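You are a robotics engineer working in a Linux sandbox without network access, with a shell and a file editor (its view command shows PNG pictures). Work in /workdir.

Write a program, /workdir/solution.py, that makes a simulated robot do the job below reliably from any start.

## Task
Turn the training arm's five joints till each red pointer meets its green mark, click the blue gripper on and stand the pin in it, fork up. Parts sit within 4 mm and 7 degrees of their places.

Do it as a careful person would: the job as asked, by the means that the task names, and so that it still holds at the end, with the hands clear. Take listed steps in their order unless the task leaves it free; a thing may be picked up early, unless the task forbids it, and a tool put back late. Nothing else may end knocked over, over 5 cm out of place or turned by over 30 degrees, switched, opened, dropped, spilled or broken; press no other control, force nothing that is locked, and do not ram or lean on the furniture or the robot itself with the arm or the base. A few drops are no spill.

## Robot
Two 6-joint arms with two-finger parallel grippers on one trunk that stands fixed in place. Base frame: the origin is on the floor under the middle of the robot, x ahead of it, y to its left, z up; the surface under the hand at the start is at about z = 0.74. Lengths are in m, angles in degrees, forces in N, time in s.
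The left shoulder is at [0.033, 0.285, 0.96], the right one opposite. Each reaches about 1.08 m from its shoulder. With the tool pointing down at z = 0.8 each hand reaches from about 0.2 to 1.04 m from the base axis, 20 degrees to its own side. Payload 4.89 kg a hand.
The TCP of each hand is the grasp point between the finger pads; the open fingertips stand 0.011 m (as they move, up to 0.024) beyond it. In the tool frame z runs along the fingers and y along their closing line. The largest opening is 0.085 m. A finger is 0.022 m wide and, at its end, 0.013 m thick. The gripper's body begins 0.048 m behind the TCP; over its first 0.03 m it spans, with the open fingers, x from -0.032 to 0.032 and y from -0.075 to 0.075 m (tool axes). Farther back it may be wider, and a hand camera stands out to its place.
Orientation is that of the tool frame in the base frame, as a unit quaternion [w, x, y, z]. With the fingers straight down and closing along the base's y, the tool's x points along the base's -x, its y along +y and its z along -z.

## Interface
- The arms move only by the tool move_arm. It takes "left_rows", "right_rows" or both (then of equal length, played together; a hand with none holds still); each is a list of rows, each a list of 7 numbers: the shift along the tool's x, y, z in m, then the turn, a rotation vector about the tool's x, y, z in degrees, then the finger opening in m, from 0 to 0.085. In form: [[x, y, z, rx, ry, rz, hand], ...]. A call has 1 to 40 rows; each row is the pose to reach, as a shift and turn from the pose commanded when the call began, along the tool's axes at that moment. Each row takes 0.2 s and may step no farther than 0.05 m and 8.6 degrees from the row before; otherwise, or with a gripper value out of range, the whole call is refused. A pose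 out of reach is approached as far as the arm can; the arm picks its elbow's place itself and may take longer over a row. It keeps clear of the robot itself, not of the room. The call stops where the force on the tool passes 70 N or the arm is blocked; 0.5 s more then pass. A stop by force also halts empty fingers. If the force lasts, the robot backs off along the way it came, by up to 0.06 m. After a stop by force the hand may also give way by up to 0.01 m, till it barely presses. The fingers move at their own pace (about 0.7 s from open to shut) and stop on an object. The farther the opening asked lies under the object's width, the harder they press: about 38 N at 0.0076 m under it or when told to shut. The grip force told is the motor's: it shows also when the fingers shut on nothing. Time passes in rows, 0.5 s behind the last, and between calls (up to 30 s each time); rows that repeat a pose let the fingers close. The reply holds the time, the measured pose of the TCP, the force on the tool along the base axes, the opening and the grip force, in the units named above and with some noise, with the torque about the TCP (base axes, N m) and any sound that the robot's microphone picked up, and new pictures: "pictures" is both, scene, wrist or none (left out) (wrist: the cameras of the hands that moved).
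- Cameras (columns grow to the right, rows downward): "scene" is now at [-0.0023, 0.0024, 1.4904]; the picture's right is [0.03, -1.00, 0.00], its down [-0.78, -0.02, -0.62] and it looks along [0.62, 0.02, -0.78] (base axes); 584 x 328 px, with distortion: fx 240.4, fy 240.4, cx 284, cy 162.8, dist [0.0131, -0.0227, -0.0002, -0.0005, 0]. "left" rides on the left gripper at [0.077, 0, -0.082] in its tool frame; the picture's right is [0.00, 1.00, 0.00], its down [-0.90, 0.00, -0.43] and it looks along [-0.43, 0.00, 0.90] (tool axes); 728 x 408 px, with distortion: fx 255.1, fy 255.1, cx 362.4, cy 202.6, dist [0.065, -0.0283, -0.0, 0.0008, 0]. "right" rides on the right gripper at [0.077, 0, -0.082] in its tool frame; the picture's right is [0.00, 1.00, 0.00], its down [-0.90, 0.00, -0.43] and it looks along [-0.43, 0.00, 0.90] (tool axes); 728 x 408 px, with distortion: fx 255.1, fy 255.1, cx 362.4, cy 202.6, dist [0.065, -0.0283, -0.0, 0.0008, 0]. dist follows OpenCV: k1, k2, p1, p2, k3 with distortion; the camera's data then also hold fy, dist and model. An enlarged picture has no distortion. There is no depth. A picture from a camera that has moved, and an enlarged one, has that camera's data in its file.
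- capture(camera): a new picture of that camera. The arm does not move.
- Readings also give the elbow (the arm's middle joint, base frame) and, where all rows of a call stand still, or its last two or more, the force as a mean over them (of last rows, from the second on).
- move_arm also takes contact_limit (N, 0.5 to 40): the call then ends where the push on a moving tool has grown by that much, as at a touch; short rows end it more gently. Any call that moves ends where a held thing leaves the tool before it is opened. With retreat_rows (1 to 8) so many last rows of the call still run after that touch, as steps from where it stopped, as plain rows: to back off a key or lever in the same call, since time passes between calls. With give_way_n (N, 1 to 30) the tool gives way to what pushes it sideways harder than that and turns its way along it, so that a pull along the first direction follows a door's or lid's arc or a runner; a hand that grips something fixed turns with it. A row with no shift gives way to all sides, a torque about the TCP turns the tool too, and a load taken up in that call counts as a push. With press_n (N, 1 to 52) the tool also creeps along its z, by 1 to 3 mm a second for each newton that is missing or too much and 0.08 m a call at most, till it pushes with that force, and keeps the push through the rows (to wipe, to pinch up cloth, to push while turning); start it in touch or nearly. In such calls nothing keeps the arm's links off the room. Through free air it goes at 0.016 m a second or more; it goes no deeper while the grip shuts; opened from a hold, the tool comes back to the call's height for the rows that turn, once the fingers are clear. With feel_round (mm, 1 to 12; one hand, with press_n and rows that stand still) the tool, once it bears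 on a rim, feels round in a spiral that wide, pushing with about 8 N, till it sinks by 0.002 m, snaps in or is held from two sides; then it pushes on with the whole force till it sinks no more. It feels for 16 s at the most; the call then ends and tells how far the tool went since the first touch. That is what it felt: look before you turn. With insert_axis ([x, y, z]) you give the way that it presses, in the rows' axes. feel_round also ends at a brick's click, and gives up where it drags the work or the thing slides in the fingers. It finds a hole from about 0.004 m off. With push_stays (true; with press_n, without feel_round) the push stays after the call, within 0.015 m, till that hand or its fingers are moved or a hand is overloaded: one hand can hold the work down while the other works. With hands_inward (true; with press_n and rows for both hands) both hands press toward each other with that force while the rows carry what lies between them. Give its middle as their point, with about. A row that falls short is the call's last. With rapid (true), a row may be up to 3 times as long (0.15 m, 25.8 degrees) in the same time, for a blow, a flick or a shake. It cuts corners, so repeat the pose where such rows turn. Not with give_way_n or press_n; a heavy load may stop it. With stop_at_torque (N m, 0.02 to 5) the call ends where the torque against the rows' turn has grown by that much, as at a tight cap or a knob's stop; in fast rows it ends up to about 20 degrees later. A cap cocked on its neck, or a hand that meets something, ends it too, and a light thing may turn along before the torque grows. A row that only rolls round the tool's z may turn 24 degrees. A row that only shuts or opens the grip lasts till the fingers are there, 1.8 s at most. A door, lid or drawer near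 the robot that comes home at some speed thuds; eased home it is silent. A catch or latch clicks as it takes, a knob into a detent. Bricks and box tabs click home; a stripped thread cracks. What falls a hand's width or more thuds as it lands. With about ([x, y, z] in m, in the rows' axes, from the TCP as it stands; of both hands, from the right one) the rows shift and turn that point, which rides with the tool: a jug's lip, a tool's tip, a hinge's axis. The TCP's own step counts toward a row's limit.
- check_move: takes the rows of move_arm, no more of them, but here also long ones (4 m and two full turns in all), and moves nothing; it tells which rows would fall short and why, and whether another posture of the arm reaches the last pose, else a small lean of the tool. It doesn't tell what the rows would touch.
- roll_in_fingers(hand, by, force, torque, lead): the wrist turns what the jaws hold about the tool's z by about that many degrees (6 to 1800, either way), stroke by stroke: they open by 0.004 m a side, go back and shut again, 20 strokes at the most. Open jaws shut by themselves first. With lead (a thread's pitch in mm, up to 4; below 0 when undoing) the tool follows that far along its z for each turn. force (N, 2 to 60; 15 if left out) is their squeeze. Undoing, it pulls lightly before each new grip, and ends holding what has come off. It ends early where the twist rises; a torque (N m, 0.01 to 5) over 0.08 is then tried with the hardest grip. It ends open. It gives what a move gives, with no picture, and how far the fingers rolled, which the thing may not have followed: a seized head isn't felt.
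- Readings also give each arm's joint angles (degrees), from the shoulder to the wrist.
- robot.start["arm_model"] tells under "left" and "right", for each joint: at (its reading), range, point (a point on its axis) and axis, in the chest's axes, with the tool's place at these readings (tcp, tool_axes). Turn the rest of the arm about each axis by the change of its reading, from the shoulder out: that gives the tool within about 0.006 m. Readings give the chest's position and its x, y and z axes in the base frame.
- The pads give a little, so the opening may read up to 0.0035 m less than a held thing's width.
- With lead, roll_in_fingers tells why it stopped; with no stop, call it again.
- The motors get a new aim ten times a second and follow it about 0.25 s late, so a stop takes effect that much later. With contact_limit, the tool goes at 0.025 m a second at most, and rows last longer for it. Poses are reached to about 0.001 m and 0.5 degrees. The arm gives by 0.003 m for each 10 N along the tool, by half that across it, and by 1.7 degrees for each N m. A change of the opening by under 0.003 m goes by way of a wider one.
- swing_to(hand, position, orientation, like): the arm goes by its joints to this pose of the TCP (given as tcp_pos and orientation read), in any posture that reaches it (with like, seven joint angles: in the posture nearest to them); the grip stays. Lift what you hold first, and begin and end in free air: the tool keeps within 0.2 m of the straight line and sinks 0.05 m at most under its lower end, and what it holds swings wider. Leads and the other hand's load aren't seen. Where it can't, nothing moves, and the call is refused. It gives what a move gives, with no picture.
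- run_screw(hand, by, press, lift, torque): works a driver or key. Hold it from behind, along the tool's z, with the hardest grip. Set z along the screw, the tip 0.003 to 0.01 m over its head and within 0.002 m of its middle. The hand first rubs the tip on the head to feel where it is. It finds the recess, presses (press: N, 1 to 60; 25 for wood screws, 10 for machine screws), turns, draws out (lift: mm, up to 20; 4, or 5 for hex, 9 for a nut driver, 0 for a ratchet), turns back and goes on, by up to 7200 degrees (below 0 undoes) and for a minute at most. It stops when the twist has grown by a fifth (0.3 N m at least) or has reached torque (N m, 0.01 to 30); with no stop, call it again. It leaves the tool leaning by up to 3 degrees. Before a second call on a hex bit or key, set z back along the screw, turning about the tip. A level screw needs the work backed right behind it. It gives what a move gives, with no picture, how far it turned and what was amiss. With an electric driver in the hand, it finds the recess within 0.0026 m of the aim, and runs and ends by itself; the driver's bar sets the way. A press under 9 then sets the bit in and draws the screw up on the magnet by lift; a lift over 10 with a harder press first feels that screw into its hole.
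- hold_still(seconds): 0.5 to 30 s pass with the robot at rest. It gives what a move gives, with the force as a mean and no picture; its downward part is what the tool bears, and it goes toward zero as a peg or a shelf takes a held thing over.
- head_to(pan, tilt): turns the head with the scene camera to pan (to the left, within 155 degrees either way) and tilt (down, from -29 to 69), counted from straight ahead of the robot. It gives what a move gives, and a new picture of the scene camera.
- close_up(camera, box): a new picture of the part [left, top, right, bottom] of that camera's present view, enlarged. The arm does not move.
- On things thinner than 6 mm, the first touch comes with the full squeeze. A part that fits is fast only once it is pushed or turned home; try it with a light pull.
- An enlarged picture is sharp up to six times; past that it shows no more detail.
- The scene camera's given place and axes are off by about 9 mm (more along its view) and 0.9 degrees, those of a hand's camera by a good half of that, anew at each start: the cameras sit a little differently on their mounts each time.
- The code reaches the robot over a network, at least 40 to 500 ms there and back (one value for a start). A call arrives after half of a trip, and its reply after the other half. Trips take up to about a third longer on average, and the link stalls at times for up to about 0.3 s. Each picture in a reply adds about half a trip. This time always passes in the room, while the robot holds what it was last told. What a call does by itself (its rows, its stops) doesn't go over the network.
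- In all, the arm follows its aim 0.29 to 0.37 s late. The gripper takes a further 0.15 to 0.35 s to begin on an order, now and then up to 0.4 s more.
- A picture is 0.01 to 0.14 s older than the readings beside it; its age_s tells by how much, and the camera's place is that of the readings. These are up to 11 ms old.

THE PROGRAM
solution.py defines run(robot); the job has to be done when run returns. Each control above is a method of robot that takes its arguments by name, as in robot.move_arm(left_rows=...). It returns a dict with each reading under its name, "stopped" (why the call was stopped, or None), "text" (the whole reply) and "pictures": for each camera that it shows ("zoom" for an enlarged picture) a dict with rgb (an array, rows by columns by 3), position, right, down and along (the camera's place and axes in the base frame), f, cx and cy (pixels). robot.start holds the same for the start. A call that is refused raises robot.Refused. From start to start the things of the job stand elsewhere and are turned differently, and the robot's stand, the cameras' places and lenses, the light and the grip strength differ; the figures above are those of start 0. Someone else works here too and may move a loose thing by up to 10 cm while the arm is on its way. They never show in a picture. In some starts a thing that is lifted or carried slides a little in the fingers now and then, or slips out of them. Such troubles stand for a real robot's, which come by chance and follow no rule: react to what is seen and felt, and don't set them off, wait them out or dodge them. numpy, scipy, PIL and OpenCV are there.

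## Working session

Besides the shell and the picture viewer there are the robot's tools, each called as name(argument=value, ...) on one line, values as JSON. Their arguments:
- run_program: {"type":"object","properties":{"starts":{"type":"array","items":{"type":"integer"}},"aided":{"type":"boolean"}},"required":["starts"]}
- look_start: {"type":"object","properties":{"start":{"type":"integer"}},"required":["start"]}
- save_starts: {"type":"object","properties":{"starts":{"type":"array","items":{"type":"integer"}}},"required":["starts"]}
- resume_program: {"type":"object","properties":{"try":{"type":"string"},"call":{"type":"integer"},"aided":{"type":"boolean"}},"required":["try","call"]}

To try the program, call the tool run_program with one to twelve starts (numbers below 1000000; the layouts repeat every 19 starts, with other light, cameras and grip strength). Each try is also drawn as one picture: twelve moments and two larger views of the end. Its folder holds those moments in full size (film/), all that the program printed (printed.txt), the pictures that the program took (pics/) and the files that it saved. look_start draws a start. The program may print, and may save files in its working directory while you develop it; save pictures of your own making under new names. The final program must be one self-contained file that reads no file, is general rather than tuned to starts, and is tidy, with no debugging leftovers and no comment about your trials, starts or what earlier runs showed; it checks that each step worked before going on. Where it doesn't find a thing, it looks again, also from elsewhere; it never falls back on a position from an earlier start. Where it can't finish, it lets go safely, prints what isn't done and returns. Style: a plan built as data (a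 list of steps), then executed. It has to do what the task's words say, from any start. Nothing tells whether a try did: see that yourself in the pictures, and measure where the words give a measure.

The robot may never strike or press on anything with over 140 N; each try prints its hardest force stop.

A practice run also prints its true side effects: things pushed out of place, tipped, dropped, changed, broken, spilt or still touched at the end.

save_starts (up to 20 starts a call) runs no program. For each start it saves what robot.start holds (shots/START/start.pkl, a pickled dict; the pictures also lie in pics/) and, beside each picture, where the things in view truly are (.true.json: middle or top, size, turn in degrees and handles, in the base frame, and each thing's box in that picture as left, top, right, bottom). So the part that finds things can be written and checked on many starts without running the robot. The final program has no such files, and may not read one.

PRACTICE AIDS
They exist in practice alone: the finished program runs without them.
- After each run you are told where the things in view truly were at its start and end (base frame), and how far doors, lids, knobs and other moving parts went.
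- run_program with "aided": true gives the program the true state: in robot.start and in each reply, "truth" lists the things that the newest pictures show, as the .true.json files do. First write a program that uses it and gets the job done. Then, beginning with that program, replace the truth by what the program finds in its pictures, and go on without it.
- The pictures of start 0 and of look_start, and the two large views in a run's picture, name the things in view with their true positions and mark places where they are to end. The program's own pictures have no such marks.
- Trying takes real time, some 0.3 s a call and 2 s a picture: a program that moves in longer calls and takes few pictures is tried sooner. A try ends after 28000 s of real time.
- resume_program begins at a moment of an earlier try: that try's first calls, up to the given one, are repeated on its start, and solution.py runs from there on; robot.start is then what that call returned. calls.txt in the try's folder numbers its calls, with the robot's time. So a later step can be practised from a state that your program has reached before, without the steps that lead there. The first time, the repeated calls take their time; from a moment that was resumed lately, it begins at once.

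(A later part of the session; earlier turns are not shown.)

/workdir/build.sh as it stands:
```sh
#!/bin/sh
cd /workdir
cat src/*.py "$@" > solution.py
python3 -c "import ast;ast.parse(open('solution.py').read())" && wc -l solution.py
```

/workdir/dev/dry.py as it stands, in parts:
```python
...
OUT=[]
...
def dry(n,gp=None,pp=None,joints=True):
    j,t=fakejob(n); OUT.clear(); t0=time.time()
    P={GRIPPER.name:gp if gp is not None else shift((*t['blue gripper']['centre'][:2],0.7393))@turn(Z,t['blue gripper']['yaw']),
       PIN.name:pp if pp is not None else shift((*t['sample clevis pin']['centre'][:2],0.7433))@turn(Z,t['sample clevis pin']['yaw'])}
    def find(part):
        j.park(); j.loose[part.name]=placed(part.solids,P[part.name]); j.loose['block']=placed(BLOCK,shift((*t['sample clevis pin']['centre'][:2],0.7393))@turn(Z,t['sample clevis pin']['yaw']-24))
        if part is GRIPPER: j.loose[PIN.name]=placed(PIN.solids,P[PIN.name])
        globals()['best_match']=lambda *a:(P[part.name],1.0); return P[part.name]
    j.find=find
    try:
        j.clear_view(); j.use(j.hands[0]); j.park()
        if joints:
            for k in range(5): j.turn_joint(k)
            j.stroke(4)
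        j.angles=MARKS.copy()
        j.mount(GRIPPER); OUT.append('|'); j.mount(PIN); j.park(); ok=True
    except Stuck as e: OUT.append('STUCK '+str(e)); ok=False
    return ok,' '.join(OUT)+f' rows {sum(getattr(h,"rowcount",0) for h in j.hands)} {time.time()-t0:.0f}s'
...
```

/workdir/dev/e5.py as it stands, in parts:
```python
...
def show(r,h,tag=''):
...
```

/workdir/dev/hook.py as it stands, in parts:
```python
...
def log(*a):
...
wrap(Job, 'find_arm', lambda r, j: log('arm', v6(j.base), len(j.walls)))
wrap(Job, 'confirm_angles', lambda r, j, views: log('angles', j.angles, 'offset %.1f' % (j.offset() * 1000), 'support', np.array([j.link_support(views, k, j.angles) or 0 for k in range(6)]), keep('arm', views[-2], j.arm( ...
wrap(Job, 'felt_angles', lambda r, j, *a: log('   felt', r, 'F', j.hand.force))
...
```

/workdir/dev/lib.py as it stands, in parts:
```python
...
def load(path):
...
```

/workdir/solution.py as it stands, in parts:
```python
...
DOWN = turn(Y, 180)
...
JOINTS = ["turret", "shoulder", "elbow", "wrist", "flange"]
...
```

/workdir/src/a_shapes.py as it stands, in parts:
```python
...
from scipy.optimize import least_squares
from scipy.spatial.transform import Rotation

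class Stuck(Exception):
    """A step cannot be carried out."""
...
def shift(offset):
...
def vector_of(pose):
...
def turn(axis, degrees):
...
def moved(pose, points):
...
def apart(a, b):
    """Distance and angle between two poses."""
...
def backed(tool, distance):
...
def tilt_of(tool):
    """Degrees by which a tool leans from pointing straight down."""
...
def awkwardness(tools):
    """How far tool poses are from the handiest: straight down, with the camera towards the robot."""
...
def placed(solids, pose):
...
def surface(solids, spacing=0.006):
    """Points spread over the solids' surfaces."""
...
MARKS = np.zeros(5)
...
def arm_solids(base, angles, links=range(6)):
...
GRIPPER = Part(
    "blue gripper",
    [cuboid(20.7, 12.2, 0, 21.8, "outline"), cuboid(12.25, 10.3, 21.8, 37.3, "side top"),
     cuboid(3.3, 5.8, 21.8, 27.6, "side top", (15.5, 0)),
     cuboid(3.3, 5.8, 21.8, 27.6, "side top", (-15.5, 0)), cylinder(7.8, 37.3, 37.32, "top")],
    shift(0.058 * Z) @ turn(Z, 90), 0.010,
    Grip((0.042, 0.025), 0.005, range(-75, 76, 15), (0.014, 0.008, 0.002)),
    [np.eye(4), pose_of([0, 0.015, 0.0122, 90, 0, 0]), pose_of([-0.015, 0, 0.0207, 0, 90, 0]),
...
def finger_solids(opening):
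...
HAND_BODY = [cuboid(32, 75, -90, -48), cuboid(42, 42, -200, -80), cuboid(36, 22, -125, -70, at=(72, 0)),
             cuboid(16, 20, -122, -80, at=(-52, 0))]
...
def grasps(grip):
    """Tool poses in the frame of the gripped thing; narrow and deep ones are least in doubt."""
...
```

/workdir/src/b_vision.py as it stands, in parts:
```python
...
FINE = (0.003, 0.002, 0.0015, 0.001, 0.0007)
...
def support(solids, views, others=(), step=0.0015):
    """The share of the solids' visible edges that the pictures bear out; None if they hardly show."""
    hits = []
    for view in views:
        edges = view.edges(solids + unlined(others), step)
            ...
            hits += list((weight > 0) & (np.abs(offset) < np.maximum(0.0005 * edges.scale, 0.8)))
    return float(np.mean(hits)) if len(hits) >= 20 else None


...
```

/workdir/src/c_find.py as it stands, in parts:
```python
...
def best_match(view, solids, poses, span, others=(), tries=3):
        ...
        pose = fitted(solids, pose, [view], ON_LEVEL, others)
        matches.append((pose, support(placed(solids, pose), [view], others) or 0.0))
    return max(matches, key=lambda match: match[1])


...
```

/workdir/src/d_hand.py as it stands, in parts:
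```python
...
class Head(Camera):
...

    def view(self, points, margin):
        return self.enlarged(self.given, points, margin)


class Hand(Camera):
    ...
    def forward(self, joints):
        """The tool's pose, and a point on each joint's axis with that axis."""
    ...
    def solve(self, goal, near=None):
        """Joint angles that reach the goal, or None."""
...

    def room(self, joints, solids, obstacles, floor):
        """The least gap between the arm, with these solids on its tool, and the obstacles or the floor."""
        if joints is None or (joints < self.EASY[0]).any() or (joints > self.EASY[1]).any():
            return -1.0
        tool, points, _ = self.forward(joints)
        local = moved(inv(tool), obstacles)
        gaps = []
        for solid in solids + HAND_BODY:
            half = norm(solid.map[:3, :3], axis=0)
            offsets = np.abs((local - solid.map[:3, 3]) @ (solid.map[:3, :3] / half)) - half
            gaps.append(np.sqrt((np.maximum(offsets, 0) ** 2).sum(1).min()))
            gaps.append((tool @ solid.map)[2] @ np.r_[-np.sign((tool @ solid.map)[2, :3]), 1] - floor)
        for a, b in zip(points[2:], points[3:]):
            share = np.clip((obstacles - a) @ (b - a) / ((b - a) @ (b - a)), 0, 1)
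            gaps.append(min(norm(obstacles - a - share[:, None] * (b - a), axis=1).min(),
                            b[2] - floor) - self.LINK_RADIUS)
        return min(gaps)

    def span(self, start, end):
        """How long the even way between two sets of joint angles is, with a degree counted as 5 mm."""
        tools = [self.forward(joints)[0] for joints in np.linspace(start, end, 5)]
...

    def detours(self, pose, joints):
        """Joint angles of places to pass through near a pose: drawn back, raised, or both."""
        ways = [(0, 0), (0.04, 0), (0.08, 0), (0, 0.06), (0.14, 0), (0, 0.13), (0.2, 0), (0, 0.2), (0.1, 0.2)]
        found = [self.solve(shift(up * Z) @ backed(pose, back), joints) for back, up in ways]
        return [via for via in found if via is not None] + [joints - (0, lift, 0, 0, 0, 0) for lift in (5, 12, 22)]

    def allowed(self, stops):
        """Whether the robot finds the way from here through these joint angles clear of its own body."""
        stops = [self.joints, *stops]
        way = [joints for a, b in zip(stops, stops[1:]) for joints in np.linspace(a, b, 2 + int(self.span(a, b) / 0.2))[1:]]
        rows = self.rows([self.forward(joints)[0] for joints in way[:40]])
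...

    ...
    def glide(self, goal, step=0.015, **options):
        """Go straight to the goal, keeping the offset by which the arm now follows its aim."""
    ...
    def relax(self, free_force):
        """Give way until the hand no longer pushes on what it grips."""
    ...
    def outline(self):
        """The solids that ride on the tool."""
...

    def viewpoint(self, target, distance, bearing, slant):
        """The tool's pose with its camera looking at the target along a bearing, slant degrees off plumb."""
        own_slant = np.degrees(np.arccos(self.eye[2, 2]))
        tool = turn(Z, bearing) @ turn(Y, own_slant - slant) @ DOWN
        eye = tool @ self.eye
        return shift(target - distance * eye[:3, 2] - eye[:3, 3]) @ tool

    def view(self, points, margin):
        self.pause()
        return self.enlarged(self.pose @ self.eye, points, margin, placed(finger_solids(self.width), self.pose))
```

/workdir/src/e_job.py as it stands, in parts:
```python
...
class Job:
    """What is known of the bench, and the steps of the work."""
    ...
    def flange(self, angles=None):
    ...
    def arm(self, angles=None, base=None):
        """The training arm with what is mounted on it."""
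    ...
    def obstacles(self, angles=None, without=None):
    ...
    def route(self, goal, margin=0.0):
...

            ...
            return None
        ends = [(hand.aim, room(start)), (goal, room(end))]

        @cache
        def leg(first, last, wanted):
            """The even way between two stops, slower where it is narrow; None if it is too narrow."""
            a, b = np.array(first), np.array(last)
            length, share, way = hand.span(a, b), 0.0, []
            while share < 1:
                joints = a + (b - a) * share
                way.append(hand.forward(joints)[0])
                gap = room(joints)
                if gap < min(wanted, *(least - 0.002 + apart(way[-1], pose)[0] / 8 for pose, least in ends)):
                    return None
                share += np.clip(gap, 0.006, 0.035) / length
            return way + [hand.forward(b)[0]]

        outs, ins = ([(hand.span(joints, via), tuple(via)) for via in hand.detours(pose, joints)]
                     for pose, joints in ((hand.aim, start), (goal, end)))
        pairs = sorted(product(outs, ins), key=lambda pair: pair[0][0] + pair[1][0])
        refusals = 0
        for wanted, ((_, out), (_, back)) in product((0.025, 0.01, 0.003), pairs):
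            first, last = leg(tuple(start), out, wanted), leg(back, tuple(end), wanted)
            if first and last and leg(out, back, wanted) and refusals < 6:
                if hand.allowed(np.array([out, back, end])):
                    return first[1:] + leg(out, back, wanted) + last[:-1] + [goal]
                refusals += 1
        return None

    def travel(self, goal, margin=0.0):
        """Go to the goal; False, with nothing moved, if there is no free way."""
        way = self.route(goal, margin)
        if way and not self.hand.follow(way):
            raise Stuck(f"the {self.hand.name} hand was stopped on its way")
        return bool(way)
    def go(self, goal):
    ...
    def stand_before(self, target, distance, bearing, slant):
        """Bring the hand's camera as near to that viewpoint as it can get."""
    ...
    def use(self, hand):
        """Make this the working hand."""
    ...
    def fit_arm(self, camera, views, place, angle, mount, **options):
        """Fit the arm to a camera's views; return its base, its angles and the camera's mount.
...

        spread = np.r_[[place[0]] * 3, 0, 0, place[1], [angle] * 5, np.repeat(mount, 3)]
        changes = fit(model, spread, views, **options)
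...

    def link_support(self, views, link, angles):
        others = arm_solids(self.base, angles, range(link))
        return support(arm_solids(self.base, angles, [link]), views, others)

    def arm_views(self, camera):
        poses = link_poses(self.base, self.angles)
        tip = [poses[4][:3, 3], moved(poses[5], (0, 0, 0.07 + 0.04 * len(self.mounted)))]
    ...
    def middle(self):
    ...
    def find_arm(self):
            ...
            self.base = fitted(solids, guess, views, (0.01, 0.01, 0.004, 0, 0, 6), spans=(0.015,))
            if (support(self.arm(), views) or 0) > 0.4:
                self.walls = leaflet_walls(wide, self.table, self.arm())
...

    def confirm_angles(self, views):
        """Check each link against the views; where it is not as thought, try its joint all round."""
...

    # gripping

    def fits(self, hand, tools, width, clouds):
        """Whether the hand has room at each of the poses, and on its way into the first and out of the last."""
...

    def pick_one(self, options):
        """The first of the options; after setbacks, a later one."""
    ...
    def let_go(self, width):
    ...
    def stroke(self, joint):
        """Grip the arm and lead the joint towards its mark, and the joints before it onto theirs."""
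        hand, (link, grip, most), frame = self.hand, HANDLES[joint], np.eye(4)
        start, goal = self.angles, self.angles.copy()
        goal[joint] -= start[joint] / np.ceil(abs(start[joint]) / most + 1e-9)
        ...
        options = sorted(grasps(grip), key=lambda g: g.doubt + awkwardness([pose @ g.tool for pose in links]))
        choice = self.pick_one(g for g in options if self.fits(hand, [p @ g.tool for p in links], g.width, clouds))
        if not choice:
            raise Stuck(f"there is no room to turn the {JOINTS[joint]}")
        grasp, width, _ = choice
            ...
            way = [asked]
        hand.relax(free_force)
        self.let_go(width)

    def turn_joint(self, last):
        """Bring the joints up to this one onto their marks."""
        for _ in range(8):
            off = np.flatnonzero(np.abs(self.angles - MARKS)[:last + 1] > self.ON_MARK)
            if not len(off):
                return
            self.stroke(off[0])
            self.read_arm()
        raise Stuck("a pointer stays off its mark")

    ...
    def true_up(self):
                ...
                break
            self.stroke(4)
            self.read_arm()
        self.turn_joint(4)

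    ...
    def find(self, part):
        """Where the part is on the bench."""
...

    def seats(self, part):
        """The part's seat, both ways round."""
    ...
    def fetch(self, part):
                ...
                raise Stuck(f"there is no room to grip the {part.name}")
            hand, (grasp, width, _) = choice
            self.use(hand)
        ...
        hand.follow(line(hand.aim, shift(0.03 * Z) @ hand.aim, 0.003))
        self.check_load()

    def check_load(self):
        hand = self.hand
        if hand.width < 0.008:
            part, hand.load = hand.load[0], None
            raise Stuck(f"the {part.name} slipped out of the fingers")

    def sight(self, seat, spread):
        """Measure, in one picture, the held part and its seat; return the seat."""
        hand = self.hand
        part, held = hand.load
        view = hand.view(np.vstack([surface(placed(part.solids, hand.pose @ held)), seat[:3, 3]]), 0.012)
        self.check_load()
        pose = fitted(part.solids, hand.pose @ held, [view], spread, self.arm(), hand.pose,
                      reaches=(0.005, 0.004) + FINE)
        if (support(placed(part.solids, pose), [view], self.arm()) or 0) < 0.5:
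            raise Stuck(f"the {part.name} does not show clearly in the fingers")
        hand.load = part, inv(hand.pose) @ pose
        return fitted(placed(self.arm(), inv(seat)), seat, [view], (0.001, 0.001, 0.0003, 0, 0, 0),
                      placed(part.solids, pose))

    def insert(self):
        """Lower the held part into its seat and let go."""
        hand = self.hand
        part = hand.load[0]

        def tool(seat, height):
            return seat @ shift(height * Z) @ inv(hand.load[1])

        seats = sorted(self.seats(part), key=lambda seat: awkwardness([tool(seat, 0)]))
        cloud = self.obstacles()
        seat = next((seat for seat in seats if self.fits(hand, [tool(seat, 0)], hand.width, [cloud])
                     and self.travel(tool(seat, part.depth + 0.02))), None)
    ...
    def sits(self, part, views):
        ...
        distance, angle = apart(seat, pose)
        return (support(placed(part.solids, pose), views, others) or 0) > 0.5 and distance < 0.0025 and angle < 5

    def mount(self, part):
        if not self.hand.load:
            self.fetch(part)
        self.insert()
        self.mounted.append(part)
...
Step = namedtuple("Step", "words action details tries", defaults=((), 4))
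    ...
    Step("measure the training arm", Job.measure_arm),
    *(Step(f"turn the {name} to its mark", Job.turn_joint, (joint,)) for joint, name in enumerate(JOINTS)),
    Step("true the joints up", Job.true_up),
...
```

```bash
cd /workdir; cat > /tmp/dbg.py <<'E'
__name__='x'
exec(open('dev/dry.py').read())
_route=Job.route
def route(j,goal,margin=0.0):
    r=_route(j,goal,margin)
    if r is None and margin==0:
        h=j.hand; ob=j.obstacles(); s,e=h.solve(h.aim,h.joints),h.solve(goal)
        R=lambda q:h.room(q,h.outline(),ob,j.table)
        print('  noroute',vector_of(h.aim),vector_of(goal),s,e,R(s),R(e))
        print('  outs',np.array([R(q) for q in h.detours(h.aim,s)]))
        if e is not None: print('  ins',np.array([R(q) for q in h.detours(goal,e)]))
    return r
Job.route=route
for n in map(int,sys.argv[1:]): print(n,*dry(n,joints=False))
E
python3 /tmp/dbg.py 7 8
```

```text
  noroute [  0.339  -0.167   0.798 -35.886 176.386   0.   ] [  0.385  -0.016   0.996 127.279 127.279  -0.   ] [ 21.379   8.02  142.513 150.533  90.     -1.621] [ 36.215   5.008 106.862 111.872  89.999 126.213] 0.002953297786663908 0.020254486502874987
  outs [0.003 0.005 0.009 0.005 0.053 0.05  0.057 0.057 0.096 0.001 0.01  0.011]
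  ins [0.02  0.06  0.1   0.08  0.123 0.123 0.125 0.125 0.123 0.063 0.093 0.037]
  noroute [  0.339  -0.167   0.798 -35.886 176.386   0.   ] [   0.385   -0.016    0.996  127.279 -127.279    0.   ] [ 21.379   8.02  142.513 150.533  90.     -1.621] [ 36.211   5.006 106.857 111.864  90.    -53.789] 0.002953297786663908 0.02029987116330679
  outs [0.003 0.005 0.009 0.005 0.053 0.05  0.057 0.057 0.096 0.001 0.01  0.011]
  ins [0.02  0.06  0.1   0.08  0.123 0.123 0.125 0.125 0.123 0.063 0.093 0.037]
7 False r0/25 STUCK there is no room to bring the blue gripper to its seat rows 197 21s
  noroute [  0.706  -0.317   0.798  63.037 168.601  -0.   ] [  0.685  -0.116   0.996 127.279 127.279  -0.   ] [ -2.762  36.084  96.2   132.285  90.     38.238] [ 14.812  28.379  75.852 104.232  90.    104.812] 0.005000589478069237 0.020298451893865817
  outs [0.005 0.001 0.    0.    0.021 0.013 0.055 0.055 0.123 0.    0.018 0.08 ]
  ins [0.02  0.06  0.1   0.08  0.16  0.15  0.199 0.199 0.079 0.161 0.177]
  noroute [  0.706  -0.317   0.798  63.037 168.601  -0.   ] [   0.685   -0.116    0.996  127.279 -127.279    0.   ] [ -2.762  36.084  96.2   132.285  90.     38.238] [ 14.812  28.376  75.857 104.234  90.    -75.188] 0.005000589478069237 0.02029912384100275
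  outs [0.005 0.001 0.    0.    0.021 0.013 0.055 0.055 0.123 0.    0.018 0.08 ]
  ins [0.02  0.06  0.1   0.08  0.16  0.15  0.199 0.199 0.079 0.161 0.177]
8 False r0/25 STUCK there is no room to bring the blue gripper to its seat rows 171 13s
```

```bash
cd /workdir; python3 - <<'E'
s=open('src/d_hand.py').read()
a=s.index('    def detours'); b=s.index('    def allowed')
s=s[:a]+'''    def detours(self, pose, joints):
        """Joint angles of places to pass through near a pose: drawn back, raised or moved aside."""
        poses = [shift(up * Z) @ backed(pose, back) for back, up in (
            (0.04, 0), (0.08, 0), (0.15, 0), (0, 0.06), (0, 0.13), (0, 0.21), (0.1, 0.2))]
        poses += [shift(side * axis + up * Z) @ pose
                  for axis, side, up in product((X, Y), (-0.07, 0.07), (0.01, 0.18))]
        found = [self.solve(via, joints) for via in poses]
        return [via for via in found if via is not None] + [joints - (0, lift, 0, 0, 0, 0) for lift in (5, 12, 22)]

'''+s[b:]
s=s.replace('''    def room(self, joints, solids, obstacles, floor):
        """The least gap between the arm, with these solids on its tool, and the obstacles or the floor."""
''','''    def room(self, joints, solids, obstacles, floor, spare=0.0):
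        """The least gap from the obstacles or the floor to these solids on the tool, or to the rest of
        the hand and arm grown by spare."""
''')
a=s.index('        local = moved(inv(tool), obstacles)'); b=s.index('    def span')
s=s[:a]+'''        local = moved(inv(tool), obstacles)
        local = np.vstack([local[(np.abs(local + 0.08 * Z) < 0.17).all(1)], (1, 1, 1)])
        gaps = []
        for index, solid in enumerate(HAND_BODY + solids):
            half, upward = norm(solid.map[:3, :3], axis=0), (tool @ solid.map)[2]
            offsets = np.abs((local - solid.map[:3, 3]) @ (solid.map[:3, :3] / half)) - half
            gap = min(np.sqrt((np.maximum(offsets, 0) ** 2).sum(1).min()), upward[3] - np.abs(upward[:3]).sum() - floor)
            gaps.append(gap - spare * (index < len(HAND_BODY)))
        for a, b in zip(points[2:], points[3:]):
            share = np.clip((obstacles - a) @ (b - a) / ((b - a) @ (b - a)), 0, 1)
            gap = min(norm(obstacles - a - share[:, None] * (b - a), axis=1).min(), b[2] - floor)
            gaps.append(gap - self.LINK_RADIUS - spare)
        return min(*gaps, 0.04)

'''+s[b:]
open('src/d_hand.py','w').write(s)

s=open('src/e_job.py').read()
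a=s.index('        ends = [(hand.aim'); b=s.index('    def travel')
s=s[:a]+'''        ends = [(hand.aim, room(start)), (goal, room(end))]
        stops = [start, end] + [via for via in hand.detours(hand.aim, start) + hand.detours(goal, end) if room(via) > 0]

        def leg(a, b, wanted):
            """The even way between two stops, slower where it is narrow; None if it is too narrow."""
            length, share, way = hand.span(a, b), 0.0, []
            while share < 1:
                joints = a + (b - a) * share
                way.append(hand.forward(joints)[0])
                gap = room(joints)
                if gap < min(wanted, *(least - 0.002 + apart(way[-1], pose)[0] / 8 for pose, least in ends)):
                    return None
                share += np.clip(gap, 0.006, 0.035) / length
            return way + [hand.forward(b)[0]]

        for wanted in (0.025, 0.01, 0.003):
            lengths, legs = norm(np.array(stops)[:, None] - stops, axis=2) + 5, {}
            while (before := dijkstra(lengths, indices=0, return_predecessors=True)[1])[1] >= 0:
                hops = [(before[1], 1)]
                while hops[0][0]:
                    hops.insert(0, (before[hops[0][0]], hops[0][0]))
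                for hop in sorted(set(hops) - set(legs), key=min):
                    legs[hop] = leg(stops[hop[0]], stops[hop[1]], wanted)
                    if not legs[hop]:
                        break
                else:
                    if hand.allowed([stops[b] for _, b in hops]):
                        return [pose for hop in hops for pose in legs[hop]][1:-1] + [goal]
                    hop = max(hops, key=lambda hop: lengths[hop])
                lengths[hop] = 0
        return None

'''+s[b:]
a=s.index('    def fits'); b=s.index('    def pick_one')
s=s[:a]+'''    def fits(self, hand, tool, width, obstacles, spare=0.0):
        """Whether the open hand has room at the pose, and on its way in from the stand-off."""
        fingers, stops = finger_solids(width + self.PLAY), []
        for back in np.linspace(0, self.STAND_OFF, 4):
            stops.append(hand.solve(backed(tool, back), stops[-1] if stops else None))
            if hand.room(stops[-1], fingers, obstacles, self.table, spare) < 0.0025:
                return False
        return hand.allowed([stops[-1], stops[0]])

'''+s[b:]
s=s.replace('''        choice = self.pick_one(g for g in options if self.fits(hand, [p @ g.tool for p in links], g.width, clouds))
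''','''        choice = self.pick_one(g for g in options if all(
            self.fits(hand, pose @ g.tool, g.width, cloud) for pose, cloud in zip(links, clouds)))
''')
s=s.replace("self.fits(hand, [tool(seat, 0)], hand.width, [cloud])","self.fits(hand, tool(seat, 0), hand.width, cloud)")
a=s.index('    def seats'); b=s.index('            if not choice:\n                raise Stuck(f"there is no room to grip')
s=s[:a]+'''    def seats(self, part, angles=None):
        """The part's seat, both ways round."""
        return [self.flange(angles) @ part.seat @ turn(Z, yaw) for yaw in (0, 180)]

    def ways_to_carry(self, part, pose, targets, hands, angles=None):
        """Hands and grasps with room both at the part and at one of the targets, the handiest first."""
        others = self.obstacles(angles, without=part.name)
        cloud = np.vstack([others, surface(placed(part.solids, pose))])
        options = list(product(hands, grasps(part.grip)))
        rated = [(25 * (hand.base is None) + grasp.doubt + awkwardness([pose @ grasp.tool, target @ grasp.tool]), k, t)
                 for k, (hand, grasp) in enumerate(options) for t, target in enumerate(targets)
                 if tilt_of(pose @ grasp.tool) < 80 and tilt_of(target @ grasp.tool) < 95]

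        @cache
        def reaches(k, spare):
            return self.fits(options[k][0], pose @ options[k][1].tool, options[k][1].width, cloud, spare)

        for spare, (_, k, t) in product((0.012, 0.0), sorted(rated)):
            hand, grasp = options[k]
            if reaches(k, spare) and self.fits(hand, targets[t] @ grasp.tool, grasp.width, others, spare):
                yield hand, grasp, targets[t]

    def fetch(self, part, pose, targets):
        """Pick the part up so that it can be brought to one of the targets; return that one."""
        hands = self.hands
        for _ in range(4):
            choice = self.pick_one(self.ways_to_carry(part, pose, targets, hands))
'''+s[b:]
s=s.replace("hand, (grasp, width, _) = choice","hand, (grasp, width, _), target = choice")
s=s.replace('''        self.check_load()

    def check_load''','''        self.check_load()
        return target

    def free_places(self, part, rests):
        """Poses for the part on bare bench, well away from everything, and handy for its seat."""
        cloud = np.vstack([self.obstacles(without=part.name), surface(self.arm(MARKS))])[:, :2]
        around = [moved(self.base, (x, y, 0)) for x in (-0.1, -0.03, 0.04) for y in (-0.24, -0.2, 0.2, 0.27)]
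        around.sort(key=lambda spot: -min(0.13, norm(cloud - spot[:2], axis=1).min()))
        return [shift(spot) @ turn(Z, yaw) @ rest for spot in around[:3] for yaw in (90, 0, 180, 270) for rest in rests]

    def put_down(self, target):
        hand = self.hand
        part, held = hand.load
        tool = target @ inv(held)
        self.go(shift(0.03 * Z) @ tool)
        hand.glide(shift(0.003 * Z) @ tool, 0.002, contact_limit=4)
        hand.glide(shift(-0.002 * Z) @ tool, 0.0004, contact_limit=2)
        self.loose[part.name] = placed(part.solids, target)
        self.let_go(hand.width)

    def within_reach(self, part, pose):
        """Whether the part can be taken from there to its seat once the joints are on their marks."""
        return any(self.ways_to_carry(part, pose, self.seats(part, MARKS), self.hands, MARKS))

    def make_room(self):
        """If the turned arm would hang over the blue gripper, set that aside first."""
        pose = self.find(GRIPPER)
        if not self.within_reach(GRIPPER, pose):
            self.put_down(self.fetch(GRIPPER, pose, self.free_places(GRIPPER, GRIPPER.rests[:1])))

    def check_load''')
s=s.replace("            self.fetch(part)\n","            self.fetch(part, self.find(part), self.seats(part))\n")
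s=s.replace('''    *(Step(f"turn the''','''    Step("get the blue gripper out from under the arm's way", Job.make_room),
    *(Step(f"turn the''')
s=s.replace('''        """Grip the arm and lead the joint towards its mark, and the joints before it onto theirs."""
''','''        """Grip the arm and lead the joint towards its mark, and the joints before it onto theirs."""
        self.use(self.hands[0])
''')
open('src/e_job.py','w').write(s)
s=open('src/a_shapes.py').read()
s=s.replace('from scipy.spatial.transform','from scipy.sparse.csgraph import dijkstra\nfrom scipy.spatial.transform')
s=s.replace("0.005, range(-75, 76, 15), (0.014, 0.008, 0.002)","0.005, range(-180, 180, 15), (0.014, 0.008, 0.002)")
open('src/a_shapes.py','w').write(s)
s=open('dev/dry.py').read()
s=s.replace("        if joints:\n","""        pd=j.put_down
        def put(t): OUT.append('ASIDE %s'%t[:2,3]); P[j.hand.load[0].name]=t; pd(t)
        j.put_down=put
        j.make_room()
        if joints:
""")
open('dev/dry.py','w').write(s)
E
export OMP_NUM_THREADS=1 OPENBLAS_NUM_THREADS=1; python3 dev/dry.py 0 1 2 3 4 5 6 7 8 9 > /tmp/a.txt & python3 dev/dry.py 10 11 12 13 14 15 16 17 18 > /tmp/b.txt; wait; cat /tmp/a.txt /tmp/b.txt
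```

```text
0 True r7/24 r30/24 r30/24 r30/33 r30/33 r0/20 r0/33 r0/25 | r15/18 rows 993 17s
1 True r7/24 r30/24 r30/24 r30/33 r30/33 r0/20 r0/33 r15/42 | r0/18 rows 981 16s
2 True r7/24 r30/24 r30/24 r30/33 r30/33 r0/20 r0/33 r30/42 | r0/18 rows 973 20s
3 True r7/24 r30/24 r30/24 r30/33 r30/33 r0/20 r0/33 r15/42 | r15/18 rows 937 21s
4 True r0/24 r30/24 r30/24 r30/33 r30/33 r0/20 r0/33 r0/25 | NOVIEW(0.27, 20, 8) l0/18 rows 1038 20s
10 True r7/24 r30/24 r30/24 r30/33 r30/33 r0/20 r0/33 r15/42 | r0/18 rows 902 18s
11 True r7/24 r30/24 r30/24 r30/33 r30/33 r0/20 r0/33 r0/25 | r0/18 rows 947 21s
12 True r7/24 r30/24 r30/24 r30/33 r30/33 r0/20 r0/33 r0/25 | l0/18 rows 1018 23s
13 True r7/24 r30/24 r30/24 r30/33 r30/33 r0/20 r0/33 r30/25 | r0/18 rows 974 19s
14 True r7/24 r30/24 r30/24 r30/33 r30/33 r0/20 r0/33 r30/25 | r0/18 rows 1004 18sTraceback (most recent call last):
  File "/workdir/dev/dry.py", line 51, in <module>
    for n in map(int,sys.argv[1:]): print(n,*dry(n),flush=True)
                                             ~~~^^^
  File "/workdir/dev/dry.py", line 47, in dry
    j.mount(GRIPPER); OUT.append('|'); j.mount(PIN); j.park(); ok=True
    ~~~~~~~^^^^^^^^^
  File "<string>", line 1249, in mount
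  File "<string>", line 936, in read_arm
  File "/workdir/dev/dry.py", line 24, in sb
    r=_sb(j,*a)
  File "<string>", line 837, in stand_before
  File "<string>", line 837, in <genexpr>
  File "<string>", line 826, in travel
  File "/workdir/dev/dry.py", line 8, in follow
    h.aim=h.pose=poses[-1]; q=h.solve(h.aim,h.joints); assert q is not None; h.joints=q; h.rowcount=getattr(h,'rowcount',0)+len(poses); return True
                                                              ^^^^^^^^^^^^^
AssertionError
Traceback (most recent call last):
  File "/workdir/dev/dry.py", line 51, in <module>
    for n in map(int,sys.argv[1:]): print(n,*dry(n),flush=True)
                                             ~~~^^^
  File "/workdir/dev/dry.py", line 47, in dry
    j.mount(GRIPPER); OUT.append('|'); j.mount(PIN); j.park(); ok=True
    ~~~~~~~^^^^^^^^^
  File "<string>", line 1247, in mount
  File "<string>", line 1215, in insert
  File "<string>", line 1216, in <genexpr>
  File "<string>", line 826, in travel
  File "/workdir/dev/dry.py", line 8, in follow
    h.aim=h.pose=poses[-1]; q=h.solve(h.aim,h.joints); assert q is not None; h.joints=q; h.rowcount=getattr(h,'rowcount',0)+len(poses); return True
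                                                              ^^^^^^^^^^^^^
AssertionError
```

```bash
cd /workdir; python3 - <<'E'
s=open('dev/dry.py').read()
s=s.replace("    h.aim=h.pose=poses[-1]; q=h.solve(h.aim,h.joints); assert q is not None; h.joints=q;","    for p in list(poses[::5])+[poses[-1]]:\n        q=h.solve(p,h.joints); assert q is not None; h.joints=q\n    h.aim=h.pose=poses[-1];")
open('dev/dry.py','w').write(s)
E
export OMP_NUM_THREADS=1 OPENBLAS_NUM_THREADS=1; python3 dev/dry.py 5 6 7 8 9 > /tmp/a.txt & python3 dev/dry.py 15 16 17 18 > /tmp/b.txt; wait; cat /tmp/a.txt /tmp/b.txt; ./build.sh dev/hook.py
```

```text
5 True r7/24 r30/24 r30/24 r30/33 r30/33 r0/20 r0/33 r30/42 | r30/18 rows 932 24s
6 True r0/25 ASIDE [ 0.355 -0.31 ] r7/24 r30/24 r30/24 r30/33 r30/33 r0/20 r0/33 r0/25 | r0/18 rows 995 36s
7 True r7/24 r30/24 r30/24 r30/33 r30/33 r0/20 r0/33 r15/25 | r0/18 rows 949 23s
8 True r0/24 r30/24 r30/24 r30/33 r30/33 r0/20 r0/33 r15/25 | NOVIEW(0.27, 20, 8) l0/18 rows 1015 25s
9 True r7/24 r30/24 r30/24 r30/33 r30/33 r0/20 r0/33 r0/42 | r0/18 rows 991 23s
15 True r7/24 r30/24 r30/24 r30/33 r30/33 r0/20 r0/33 r45/25 | r15/18 rows 971 24s
16 True r7/24 r30/24 r30/24 r30/33 r30/33 r0/20 r0/33 r15/42 | r0/18 rows 956 20s
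17 True r7/24 r30/24 r30/24 r30/33 r30/33 r0/20 r0/33 r0/25 | r0/18 rows 955 22s
18 True r7/24 r30/24 r30/24 r30/33 r30/33 r0/20 r0/33 r30/42 | r0/18 rows 939 24s
1369 solution.py
```

run_program(starts=[0], aided=true)

```text
start 0: the program ran to its end; ended at 289 s after 214 calls; force stops 0; side effects: none; picture: runs/014_start0/film.png
truly, at the start (base frame, m): sample clevis pin middle [0.475, 0.222, 0.778], turned -94.0 degrees; blue gripper middle [0.587, -0.254, 0.759], turned -133.0 degrees; training arm forearm middle [0.677, 0.128, 0.908], turned to -60.0 degrees (shut -60.0, open 0.0); training arm wrist middle [0.69, 0.196, 0.875], turned to 120.0 degrees (shut 120.0, open 0.0); training arm upper link middle [0.647, 0.041, 0.888], turned to 60.0 degrees (shut 60.0, open 0.0); training arm flange middle [0.717, 0.222, 0.854], turned to 90.0 degrees (shut 90.0, open 0.0); black pin block middle [0.475, 0.222, 0.749], turned -118.0 degrees; leaflet middle [0.872, -0.298, 0.873], turned -79.0 degrees; training arm turret middle [0.654, -0.009, 0.807], turned to -45.0 degrees (shut -45.0, open 0.0)
truly, at the end (base frame, m): sample clevis pin middle [0.475, 0.222, 0.778], turned -94.0 degrees; blue gripper middle [0.587, -0.254, 0.759], turned -133.0 degrees; training arm forearm middle [0.574, -0.017, 0.909], turned to -0.8 degrees (shut -60.0, open 0.0); training arm upper link middle [0.614, -0.041, 0.888], turned to -0.5 degrees (shut 60.0, open 0.0); training arm wrist middle [0.534, 0.042, 0.877], turned to 120.2 degrees (shut 120.0, open 0.0); training arm flange middle [0.535, 0.079, 0.856], turned to 90.0 degrees (shut 90.0, open 0.0); training arm turret middle [0.654, -0.01, 0.807], turned to -0.1 degrees (shut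 -45.0, open 0.0); black pin block middle [0.475, 0.222, 0.749], turned -118.0 degrees; leaflet middle [0.872, -0.298, 0.873], turned -79.0 degrees
truly, parts that move: training arm forearm turns from -60 (shut) to 0 (open) degrees: -60 at the start, -60.1 to -0.8 on the way, -0.8 at the end; training arm wrist turns from 120 (shut) to 0 (open) degrees: 120 at the start, 120 to 120.2 on the way, 120.2 at the end; training arm upper link turns from 60 (shut) to 0 (open) degrees: 60 at the start, -0.5 to 60.3 on the way, -0.5 at the end; training arm flange turns from 90 (shut) to 0 (open) degrees: 90 at the start, 90 to 90 on the way, 90 at the end; training arm turret turns from -45 (shut) to 0 (open) degrees: -45 at the start, -45 to 1.1 on the way, -0.1 at the end
While trying to turn the shoulder to its mark: the flange does not show clearly.
While trying to turn the elbow to its mark: the turret does not show clearly.
While trying to turn the elbow to its mark: the fingers did not close on what they should.
While trying to turn the elbow to its mark: the fingers did not close on what they should.
While trying to turn the elbow to its mark: the fingers did not close on what they should.
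Stopped (no luck in 4 tries). Not done: turn the elbow to its mark; turn the wrist to its mark; turn the flange to its mark; true the joints up; click the blue gripper on; stand the pin in the gripper; take the hands clear.
```

```bash
cd /workdir; cut -c1-220 runs/014_start0/log.txt
```

```text
== take the hands out of view t 0.0 cpu 1
== find the training arm t 7.2 cpu 1
== measure the training arm t 7.2 cpu 2
angles [-44.96  60.05 -60.03 120.    90.1 ] offset 361.2 support [0.66 0.7  0.82 0.88 0.93 0.94] 0 1
calibrated right [655.25  -9.78 738.99   0.     0.     0.07] [-44.96  60.05 -60.03 120.    90.1 ] [ 6.82 -6.78 -2.07  0.24  0.56  0.42]
== get the blue gripper out from under the arm's way t 55.7 cpu 12
match 3 [475.55 222.14 738.99   0.     0.    61.67] 0.94 2
match 5 [ 587.54 -254.04  738.99    0.      0.     47.47] 0.77 3
== turn the turret to its mark t 55.7 cpu 15
grip right tilt 8 w 0.024 0.023 off [ 0.08  0.26 -0.22  0.35  0.33 -0.02] F [-0.3 -0.1  1.2] [ 33.  59.  33.  84.  92. -12.]
   felt [ -0.19  60.29 -60.25 120.    90.1 ] F [ 2.6  0.2 -0.1]
   relaxed [0.2 0.6 0.7]
angles [ -0.1   60.21 -60.04 120.17  89.74] offset 280.0 support [0.81 0.41 0.8  0.88 0.9  0.93] 4 5
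== turn the shoulder to its mark t 111.4 cpu 21
grip right tilt 30 w 0.024 0.0235 off [-0.36 -0.12  0.12  0.04  0.07 -0.13] F [-1.   1.5  0.5] [ 42.  53.  45.  77. 112. 136.]
   felt [  0.17   0.8  -60.67 120.17  89.74] F [ 1.9  5.3 -3. ]
   felt [  0.11   0.34 -60.62 120.17  89.74] F [ 2.1  6.1 -1.4]
   felt [  0.     0.13 -60.48 120.17  89.74] F [1.5 5.8 1.1]
   felt [  0.05   0.12 -60.44 120.17  89.74] F [1.  6.2 0.7]
   relaxed [1.3 2.2 0.6]
   RECOVER 0
== turn the elbow to its mark t 174.6 cpu 28
grip right tilt 29 w 0.024 0.023 off [ 0.36 -0.23  0.84  0.43 -0.16  0.11] F [-1.2 -0.1 -0.8] [ 16.  18. 100. 126.  62. 107.]
   felt [  0.66   1.18  -1.45 119.98  89.74] F [-4.   4.3  4.9]
   felt [  0.62   0.83  -0.58 119.98  89.74] F [-2.3  4.6  6. ]
   felt [  0.17   0.5   -0.52 119.98  89.74] F [-3.6  5.1  5.9]
   felt [  0.01   0.04  -0.05 119.98  89.74] F [-3.3  5.7  6.2]
   relaxed [-0.1  3.3 -1. ]
   RECOVER 0
   RECOVER 1
   RECOVER 2
   RECOVER 3
```

```bash
cd /workdir; ls runs/014_start0/pics | grep zoom.png | tr '\n' ' '; python3 dev/mont.py /tmp/m4.png 2 -r $(ls runs/014_start0/pics/*zoom.png | tail -6)
```

```text
005_zoom.png 006_zoom.png 007_zoom.png 013_zoom.png 015_zoom.png 021_zoom.png 023_zoom.png 029_zoom.png 031_zoom.png 037_zoom.png 039_zoom.png 044_zoom.png 045_zoom.png 046_zoom.png 048_zoom.png 049_zoom.png 050_zoom.png 088_zoom.png 090_zoom.png 132_zoom.png 134_zoom.png 175_zoom.png 177_zoom.png 
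```

View /tmp/m4.png

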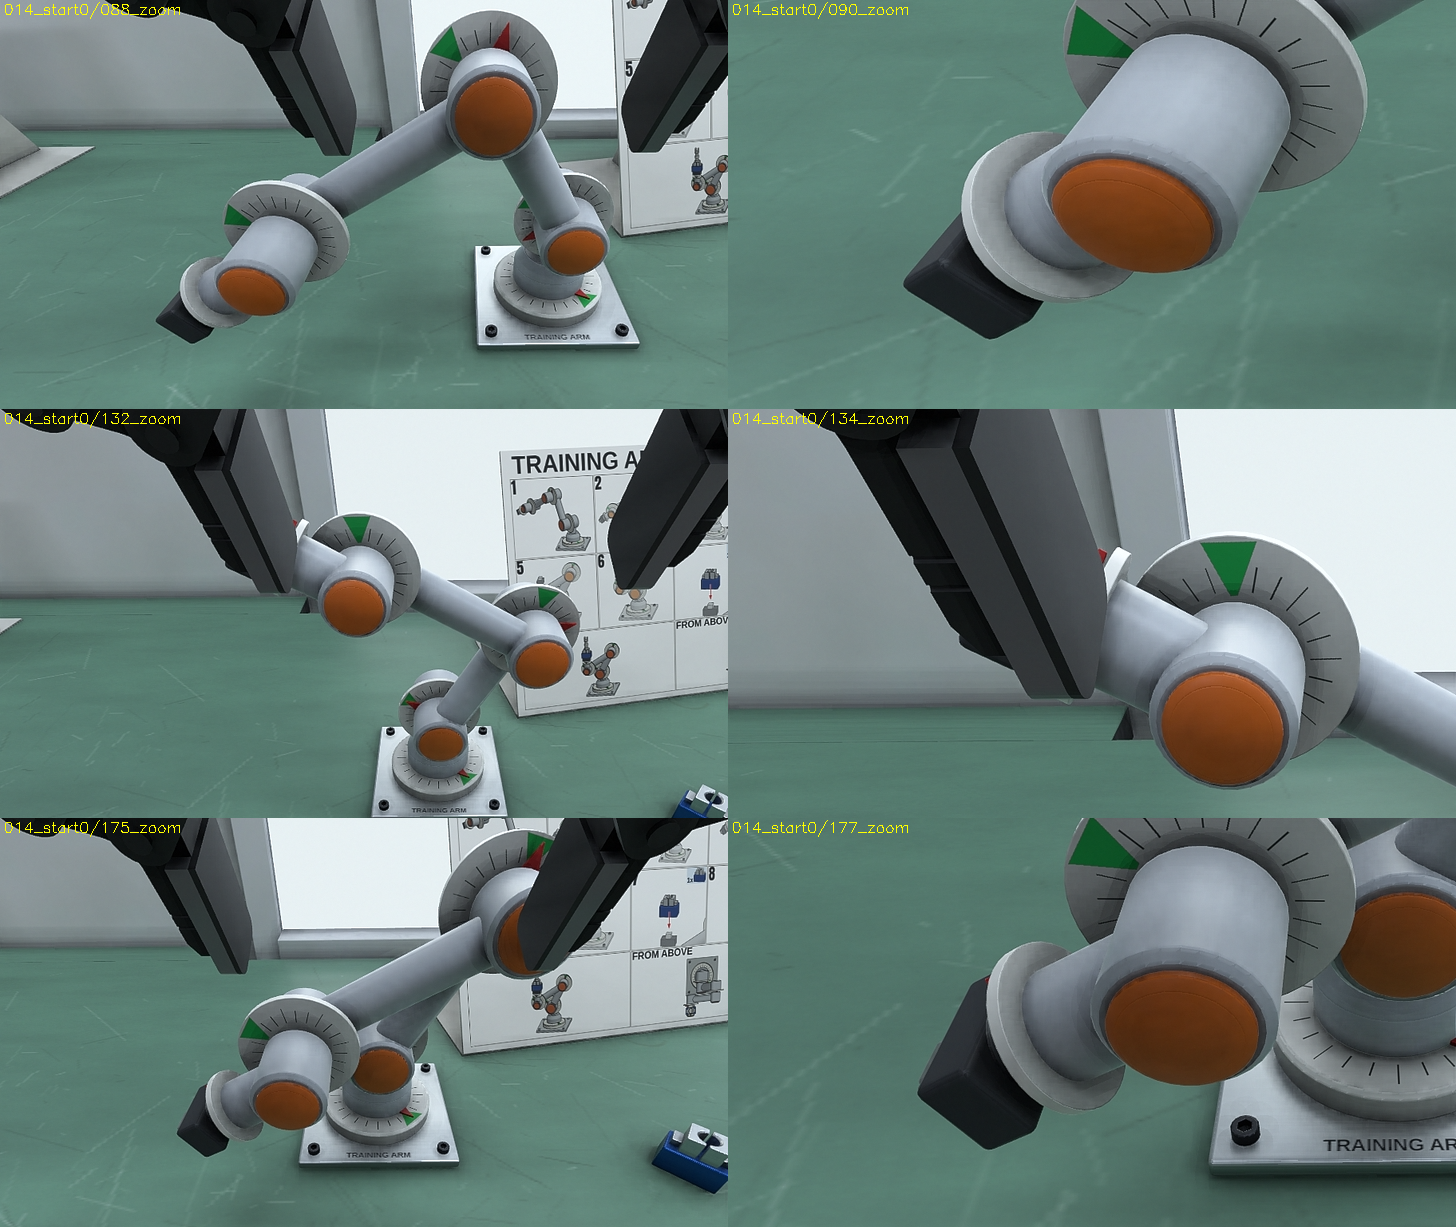

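```bash
cd /workdir; python3 - <<'E'
s=open('src/d_hand.py').read()
a=s.index('    def viewpoint'); b=s.index('    def view(self, points, margin):\n        self.pause')
s=s[:a]+'''    def viewpoint(self, target, distance, bearing, slant):
        """The tool's pose that has the target in the camera's picture, clear of the fingers,
        seen along a bearing and slant degrees off plumb."""
        sight = self.eye @ turn(X, 13)
        tool = turn(Z, bearing) @ turn(Y, np.degrees(np.arccos(sight[2, 2])) - slant) @ DOWN
        eye = tool @ sight
        return shift(target - distance * eye[:3, 2] - eye[:3, 3]) @ tool

'''+s[b:]
open('src/d_hand.py','w').write(s)
s=open('src/b_vision.py').read()
s=s.replace('''    """The share of the solids' visible edges that the pictures bear out; None if they hardly show."""''','''    """The share of the solids' visible edges that the pictures bear out; low if they hardly show."""''')
s=s.replace("    return float(np.mean(hits)) if len(hits) >= 20 else None","    return sum(hits) / (len(hits) + 10)")
open('src/b_vision.py','w').write(s)
s=open('src/c_find.py').read()
s=s.replace("[view], others) or 0.0))","[view], others)))")
open('src/c_find.py','w').write(s)
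s=open('src/e_job.py').read()
s=s.replace("(support(self.arm(), views) or 0) > 0.4","support(self.arm(), views) > 0.4")
s=s.replace("(support(placed(part.solids, pose), [view], self.arm()) or 0) < 0.5","support(placed(part.solids, pose), [view], self.arm()) < 0.5")
s=s.replace("(support(placed(part.solids, pose), views, others) or 0) > 0.5","support(placed(part.solids, pose), views, others) > 0.5")
s=s.replace("0, 0, place[1], [angle] * 5, np.repeat","0, 0, place[1], np.ones(5) * angle, np.repeat")
a=s.index('    def link_support'); b=s.index('    def arm_views')
s=s[:a]+'''    def link_support(self, views, link, angles):
        others = self.arm(angles)[len(arm_solids(self.base, angles)):]
        others += arm_solids(self.base, angles, [k for k in range(6) if k != link])
        return support(arm_solids(self.base, angles, [link]), views, others)

'''+s[b:]
a=s.index('    def confirm_angles'); b=s.index('    # gripping')
s=s[:a]+'''    def confirm_angles(self, views, count=5):
        """Check the first joints by the links that they carry; where none is as thought, try all round."""
        for joint, name in enumerate(JOINTS[:count]):
            if not any(self.link_support(views, link, self.angles) > 0.5 for link in range(joint + 1, 6)):
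                tries = [self.angles + change * np.eye(5)[joint] for change in sorted(range(-180, 180, 2), key=abs)]
                best = max(tries, key=lambda angles: self.link_support(views, joint + 1, angles))
                if self.link_support(views, joint + 1, best) < 0.6:
                    raise Stuck(f"the {name} does not show clearly")
                self.angles = best
                self.angles = self.fit_arm(self.hand, views, (0.0004, 0.1), 2, (0, 0))[1]

    def read_arm(self, count=5):
        """Measure the joint angles, of which the first so many may have changed; return the views."""
        if not self.stand_before(self.middle(), 0.24, (0, 35, -35)[self.attempt % 3], 45):
            raise Stuck("there is no free place to look at the training arm from")
        views = self.arm_views(self.hand)
        spread = np.where(np.arange(5) < count, 3, 0.1)
        self.angles = self.fit_arm(self.hand, views, (0.0004, 0.1), spread, (0, 0), reaches=(0.006, 0.004) + FINE)[1]
        self.confirm_angles(views, count)
        return views

'''+s[b:]
s=s.replace('''        for _ in range(8):
            off =''','''        if self.attempt:
            self.read_arm()
        for _ in range(8):
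            off =''')
s=s.replace('''            self.stroke(off[0])
            self.read_arm()
''','''            self.stroke(off[0])
''')
s=s.replace('''            self.stroke(4)
            self.read_arm()
''','''            self.stroke(4)
''')
s=s.replace('''        hand.relax(free_force)
        self.let_go(width)
''','''        hand.relax(free_force)
        self.let_go(width)
        self.read_arm(link)
''')
open('src/e_job.py','w').write(s)
s=open('dev/hook.py').read()
s=s.replace("lambda r, j, views: log('angles'","lambda r, j, views, n=5: log('angles'")
open('dev/hook.py','w').write(s)
E
./build.sh dev/hook.py
```

```text
1374 solution.py
```

run_program(starts=[0], aided=true)

```text
start 0: the program ran to its end; ended at 620 s after 466 calls; force stops 0; side effects: none; picture: runs/015_start0/film.png
truly, at the start (base frame, m): sample clevis pin middle [0.475, 0.222, 0.778], turned -94.0 degrees; blue gripper middle [0.587, -0.254, 0.759], turned -133.0 degrees; training arm forearm middle [0.677, 0.128, 0.908], turned to -60.0 degrees (shut -60.0, open 0.0); training arm wrist middle [0.69, 0.196, 0.875], turned to 120.0 degrees (shut 120.0, open 0.0); training arm upper link middle [0.647, 0.041, 0.888], turned to 60.0 degrees (shut 60.0, open 0.0); training arm flange middle [0.717, 0.222, 0.854], turned to 90.0 degrees (shut 90.0, open 0.0); black pin block middle [0.475, 0.222, 0.749], turned -118.0 degrees; leaflet middle [0.872, -0.298, 0.873], turned -79.0 degrees; training arm turret middle [0.654, -0.009, 0.807], turned to -45.0 degrees (shut -45.0, open 0.0)
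truly, at the end (base frame, m): sample clevis pin middle [0.535, 0.034, 0.992], turned -91.0 degrees; blue gripper middle [0.535, 0.034, 0.955], turned -90.0 degrees
truly, parts that move: training arm forearm turns from -60 (shut) to 0 (open) degrees: -60 at the start, -60.1 to 0.7 on the way, 0.7 at the end; training arm wrist turns from 120 (shut) to 0 (open) degrees: 120 at the start, -0.4 to 120.2 on the way, 0.1 at the end; training arm upper link turns from 60 (shut) to 0 (open) degrees: 60 at the start, -0.7 to 60.2 on the way, -0.2 at the end; training arm flange turns from 90 (shut) to 0 (open) degrees: 90 at the start, -0.2 to 90.8 on the way, -0 at the end; training arm turret turns from -45 (shut) to 0 (open) degrees: -45 at the start, -45 to 1.1 on the way, 0.2 at the end
Done: the pointers are on their marks, the gripper is on and the pin stands in it.
```

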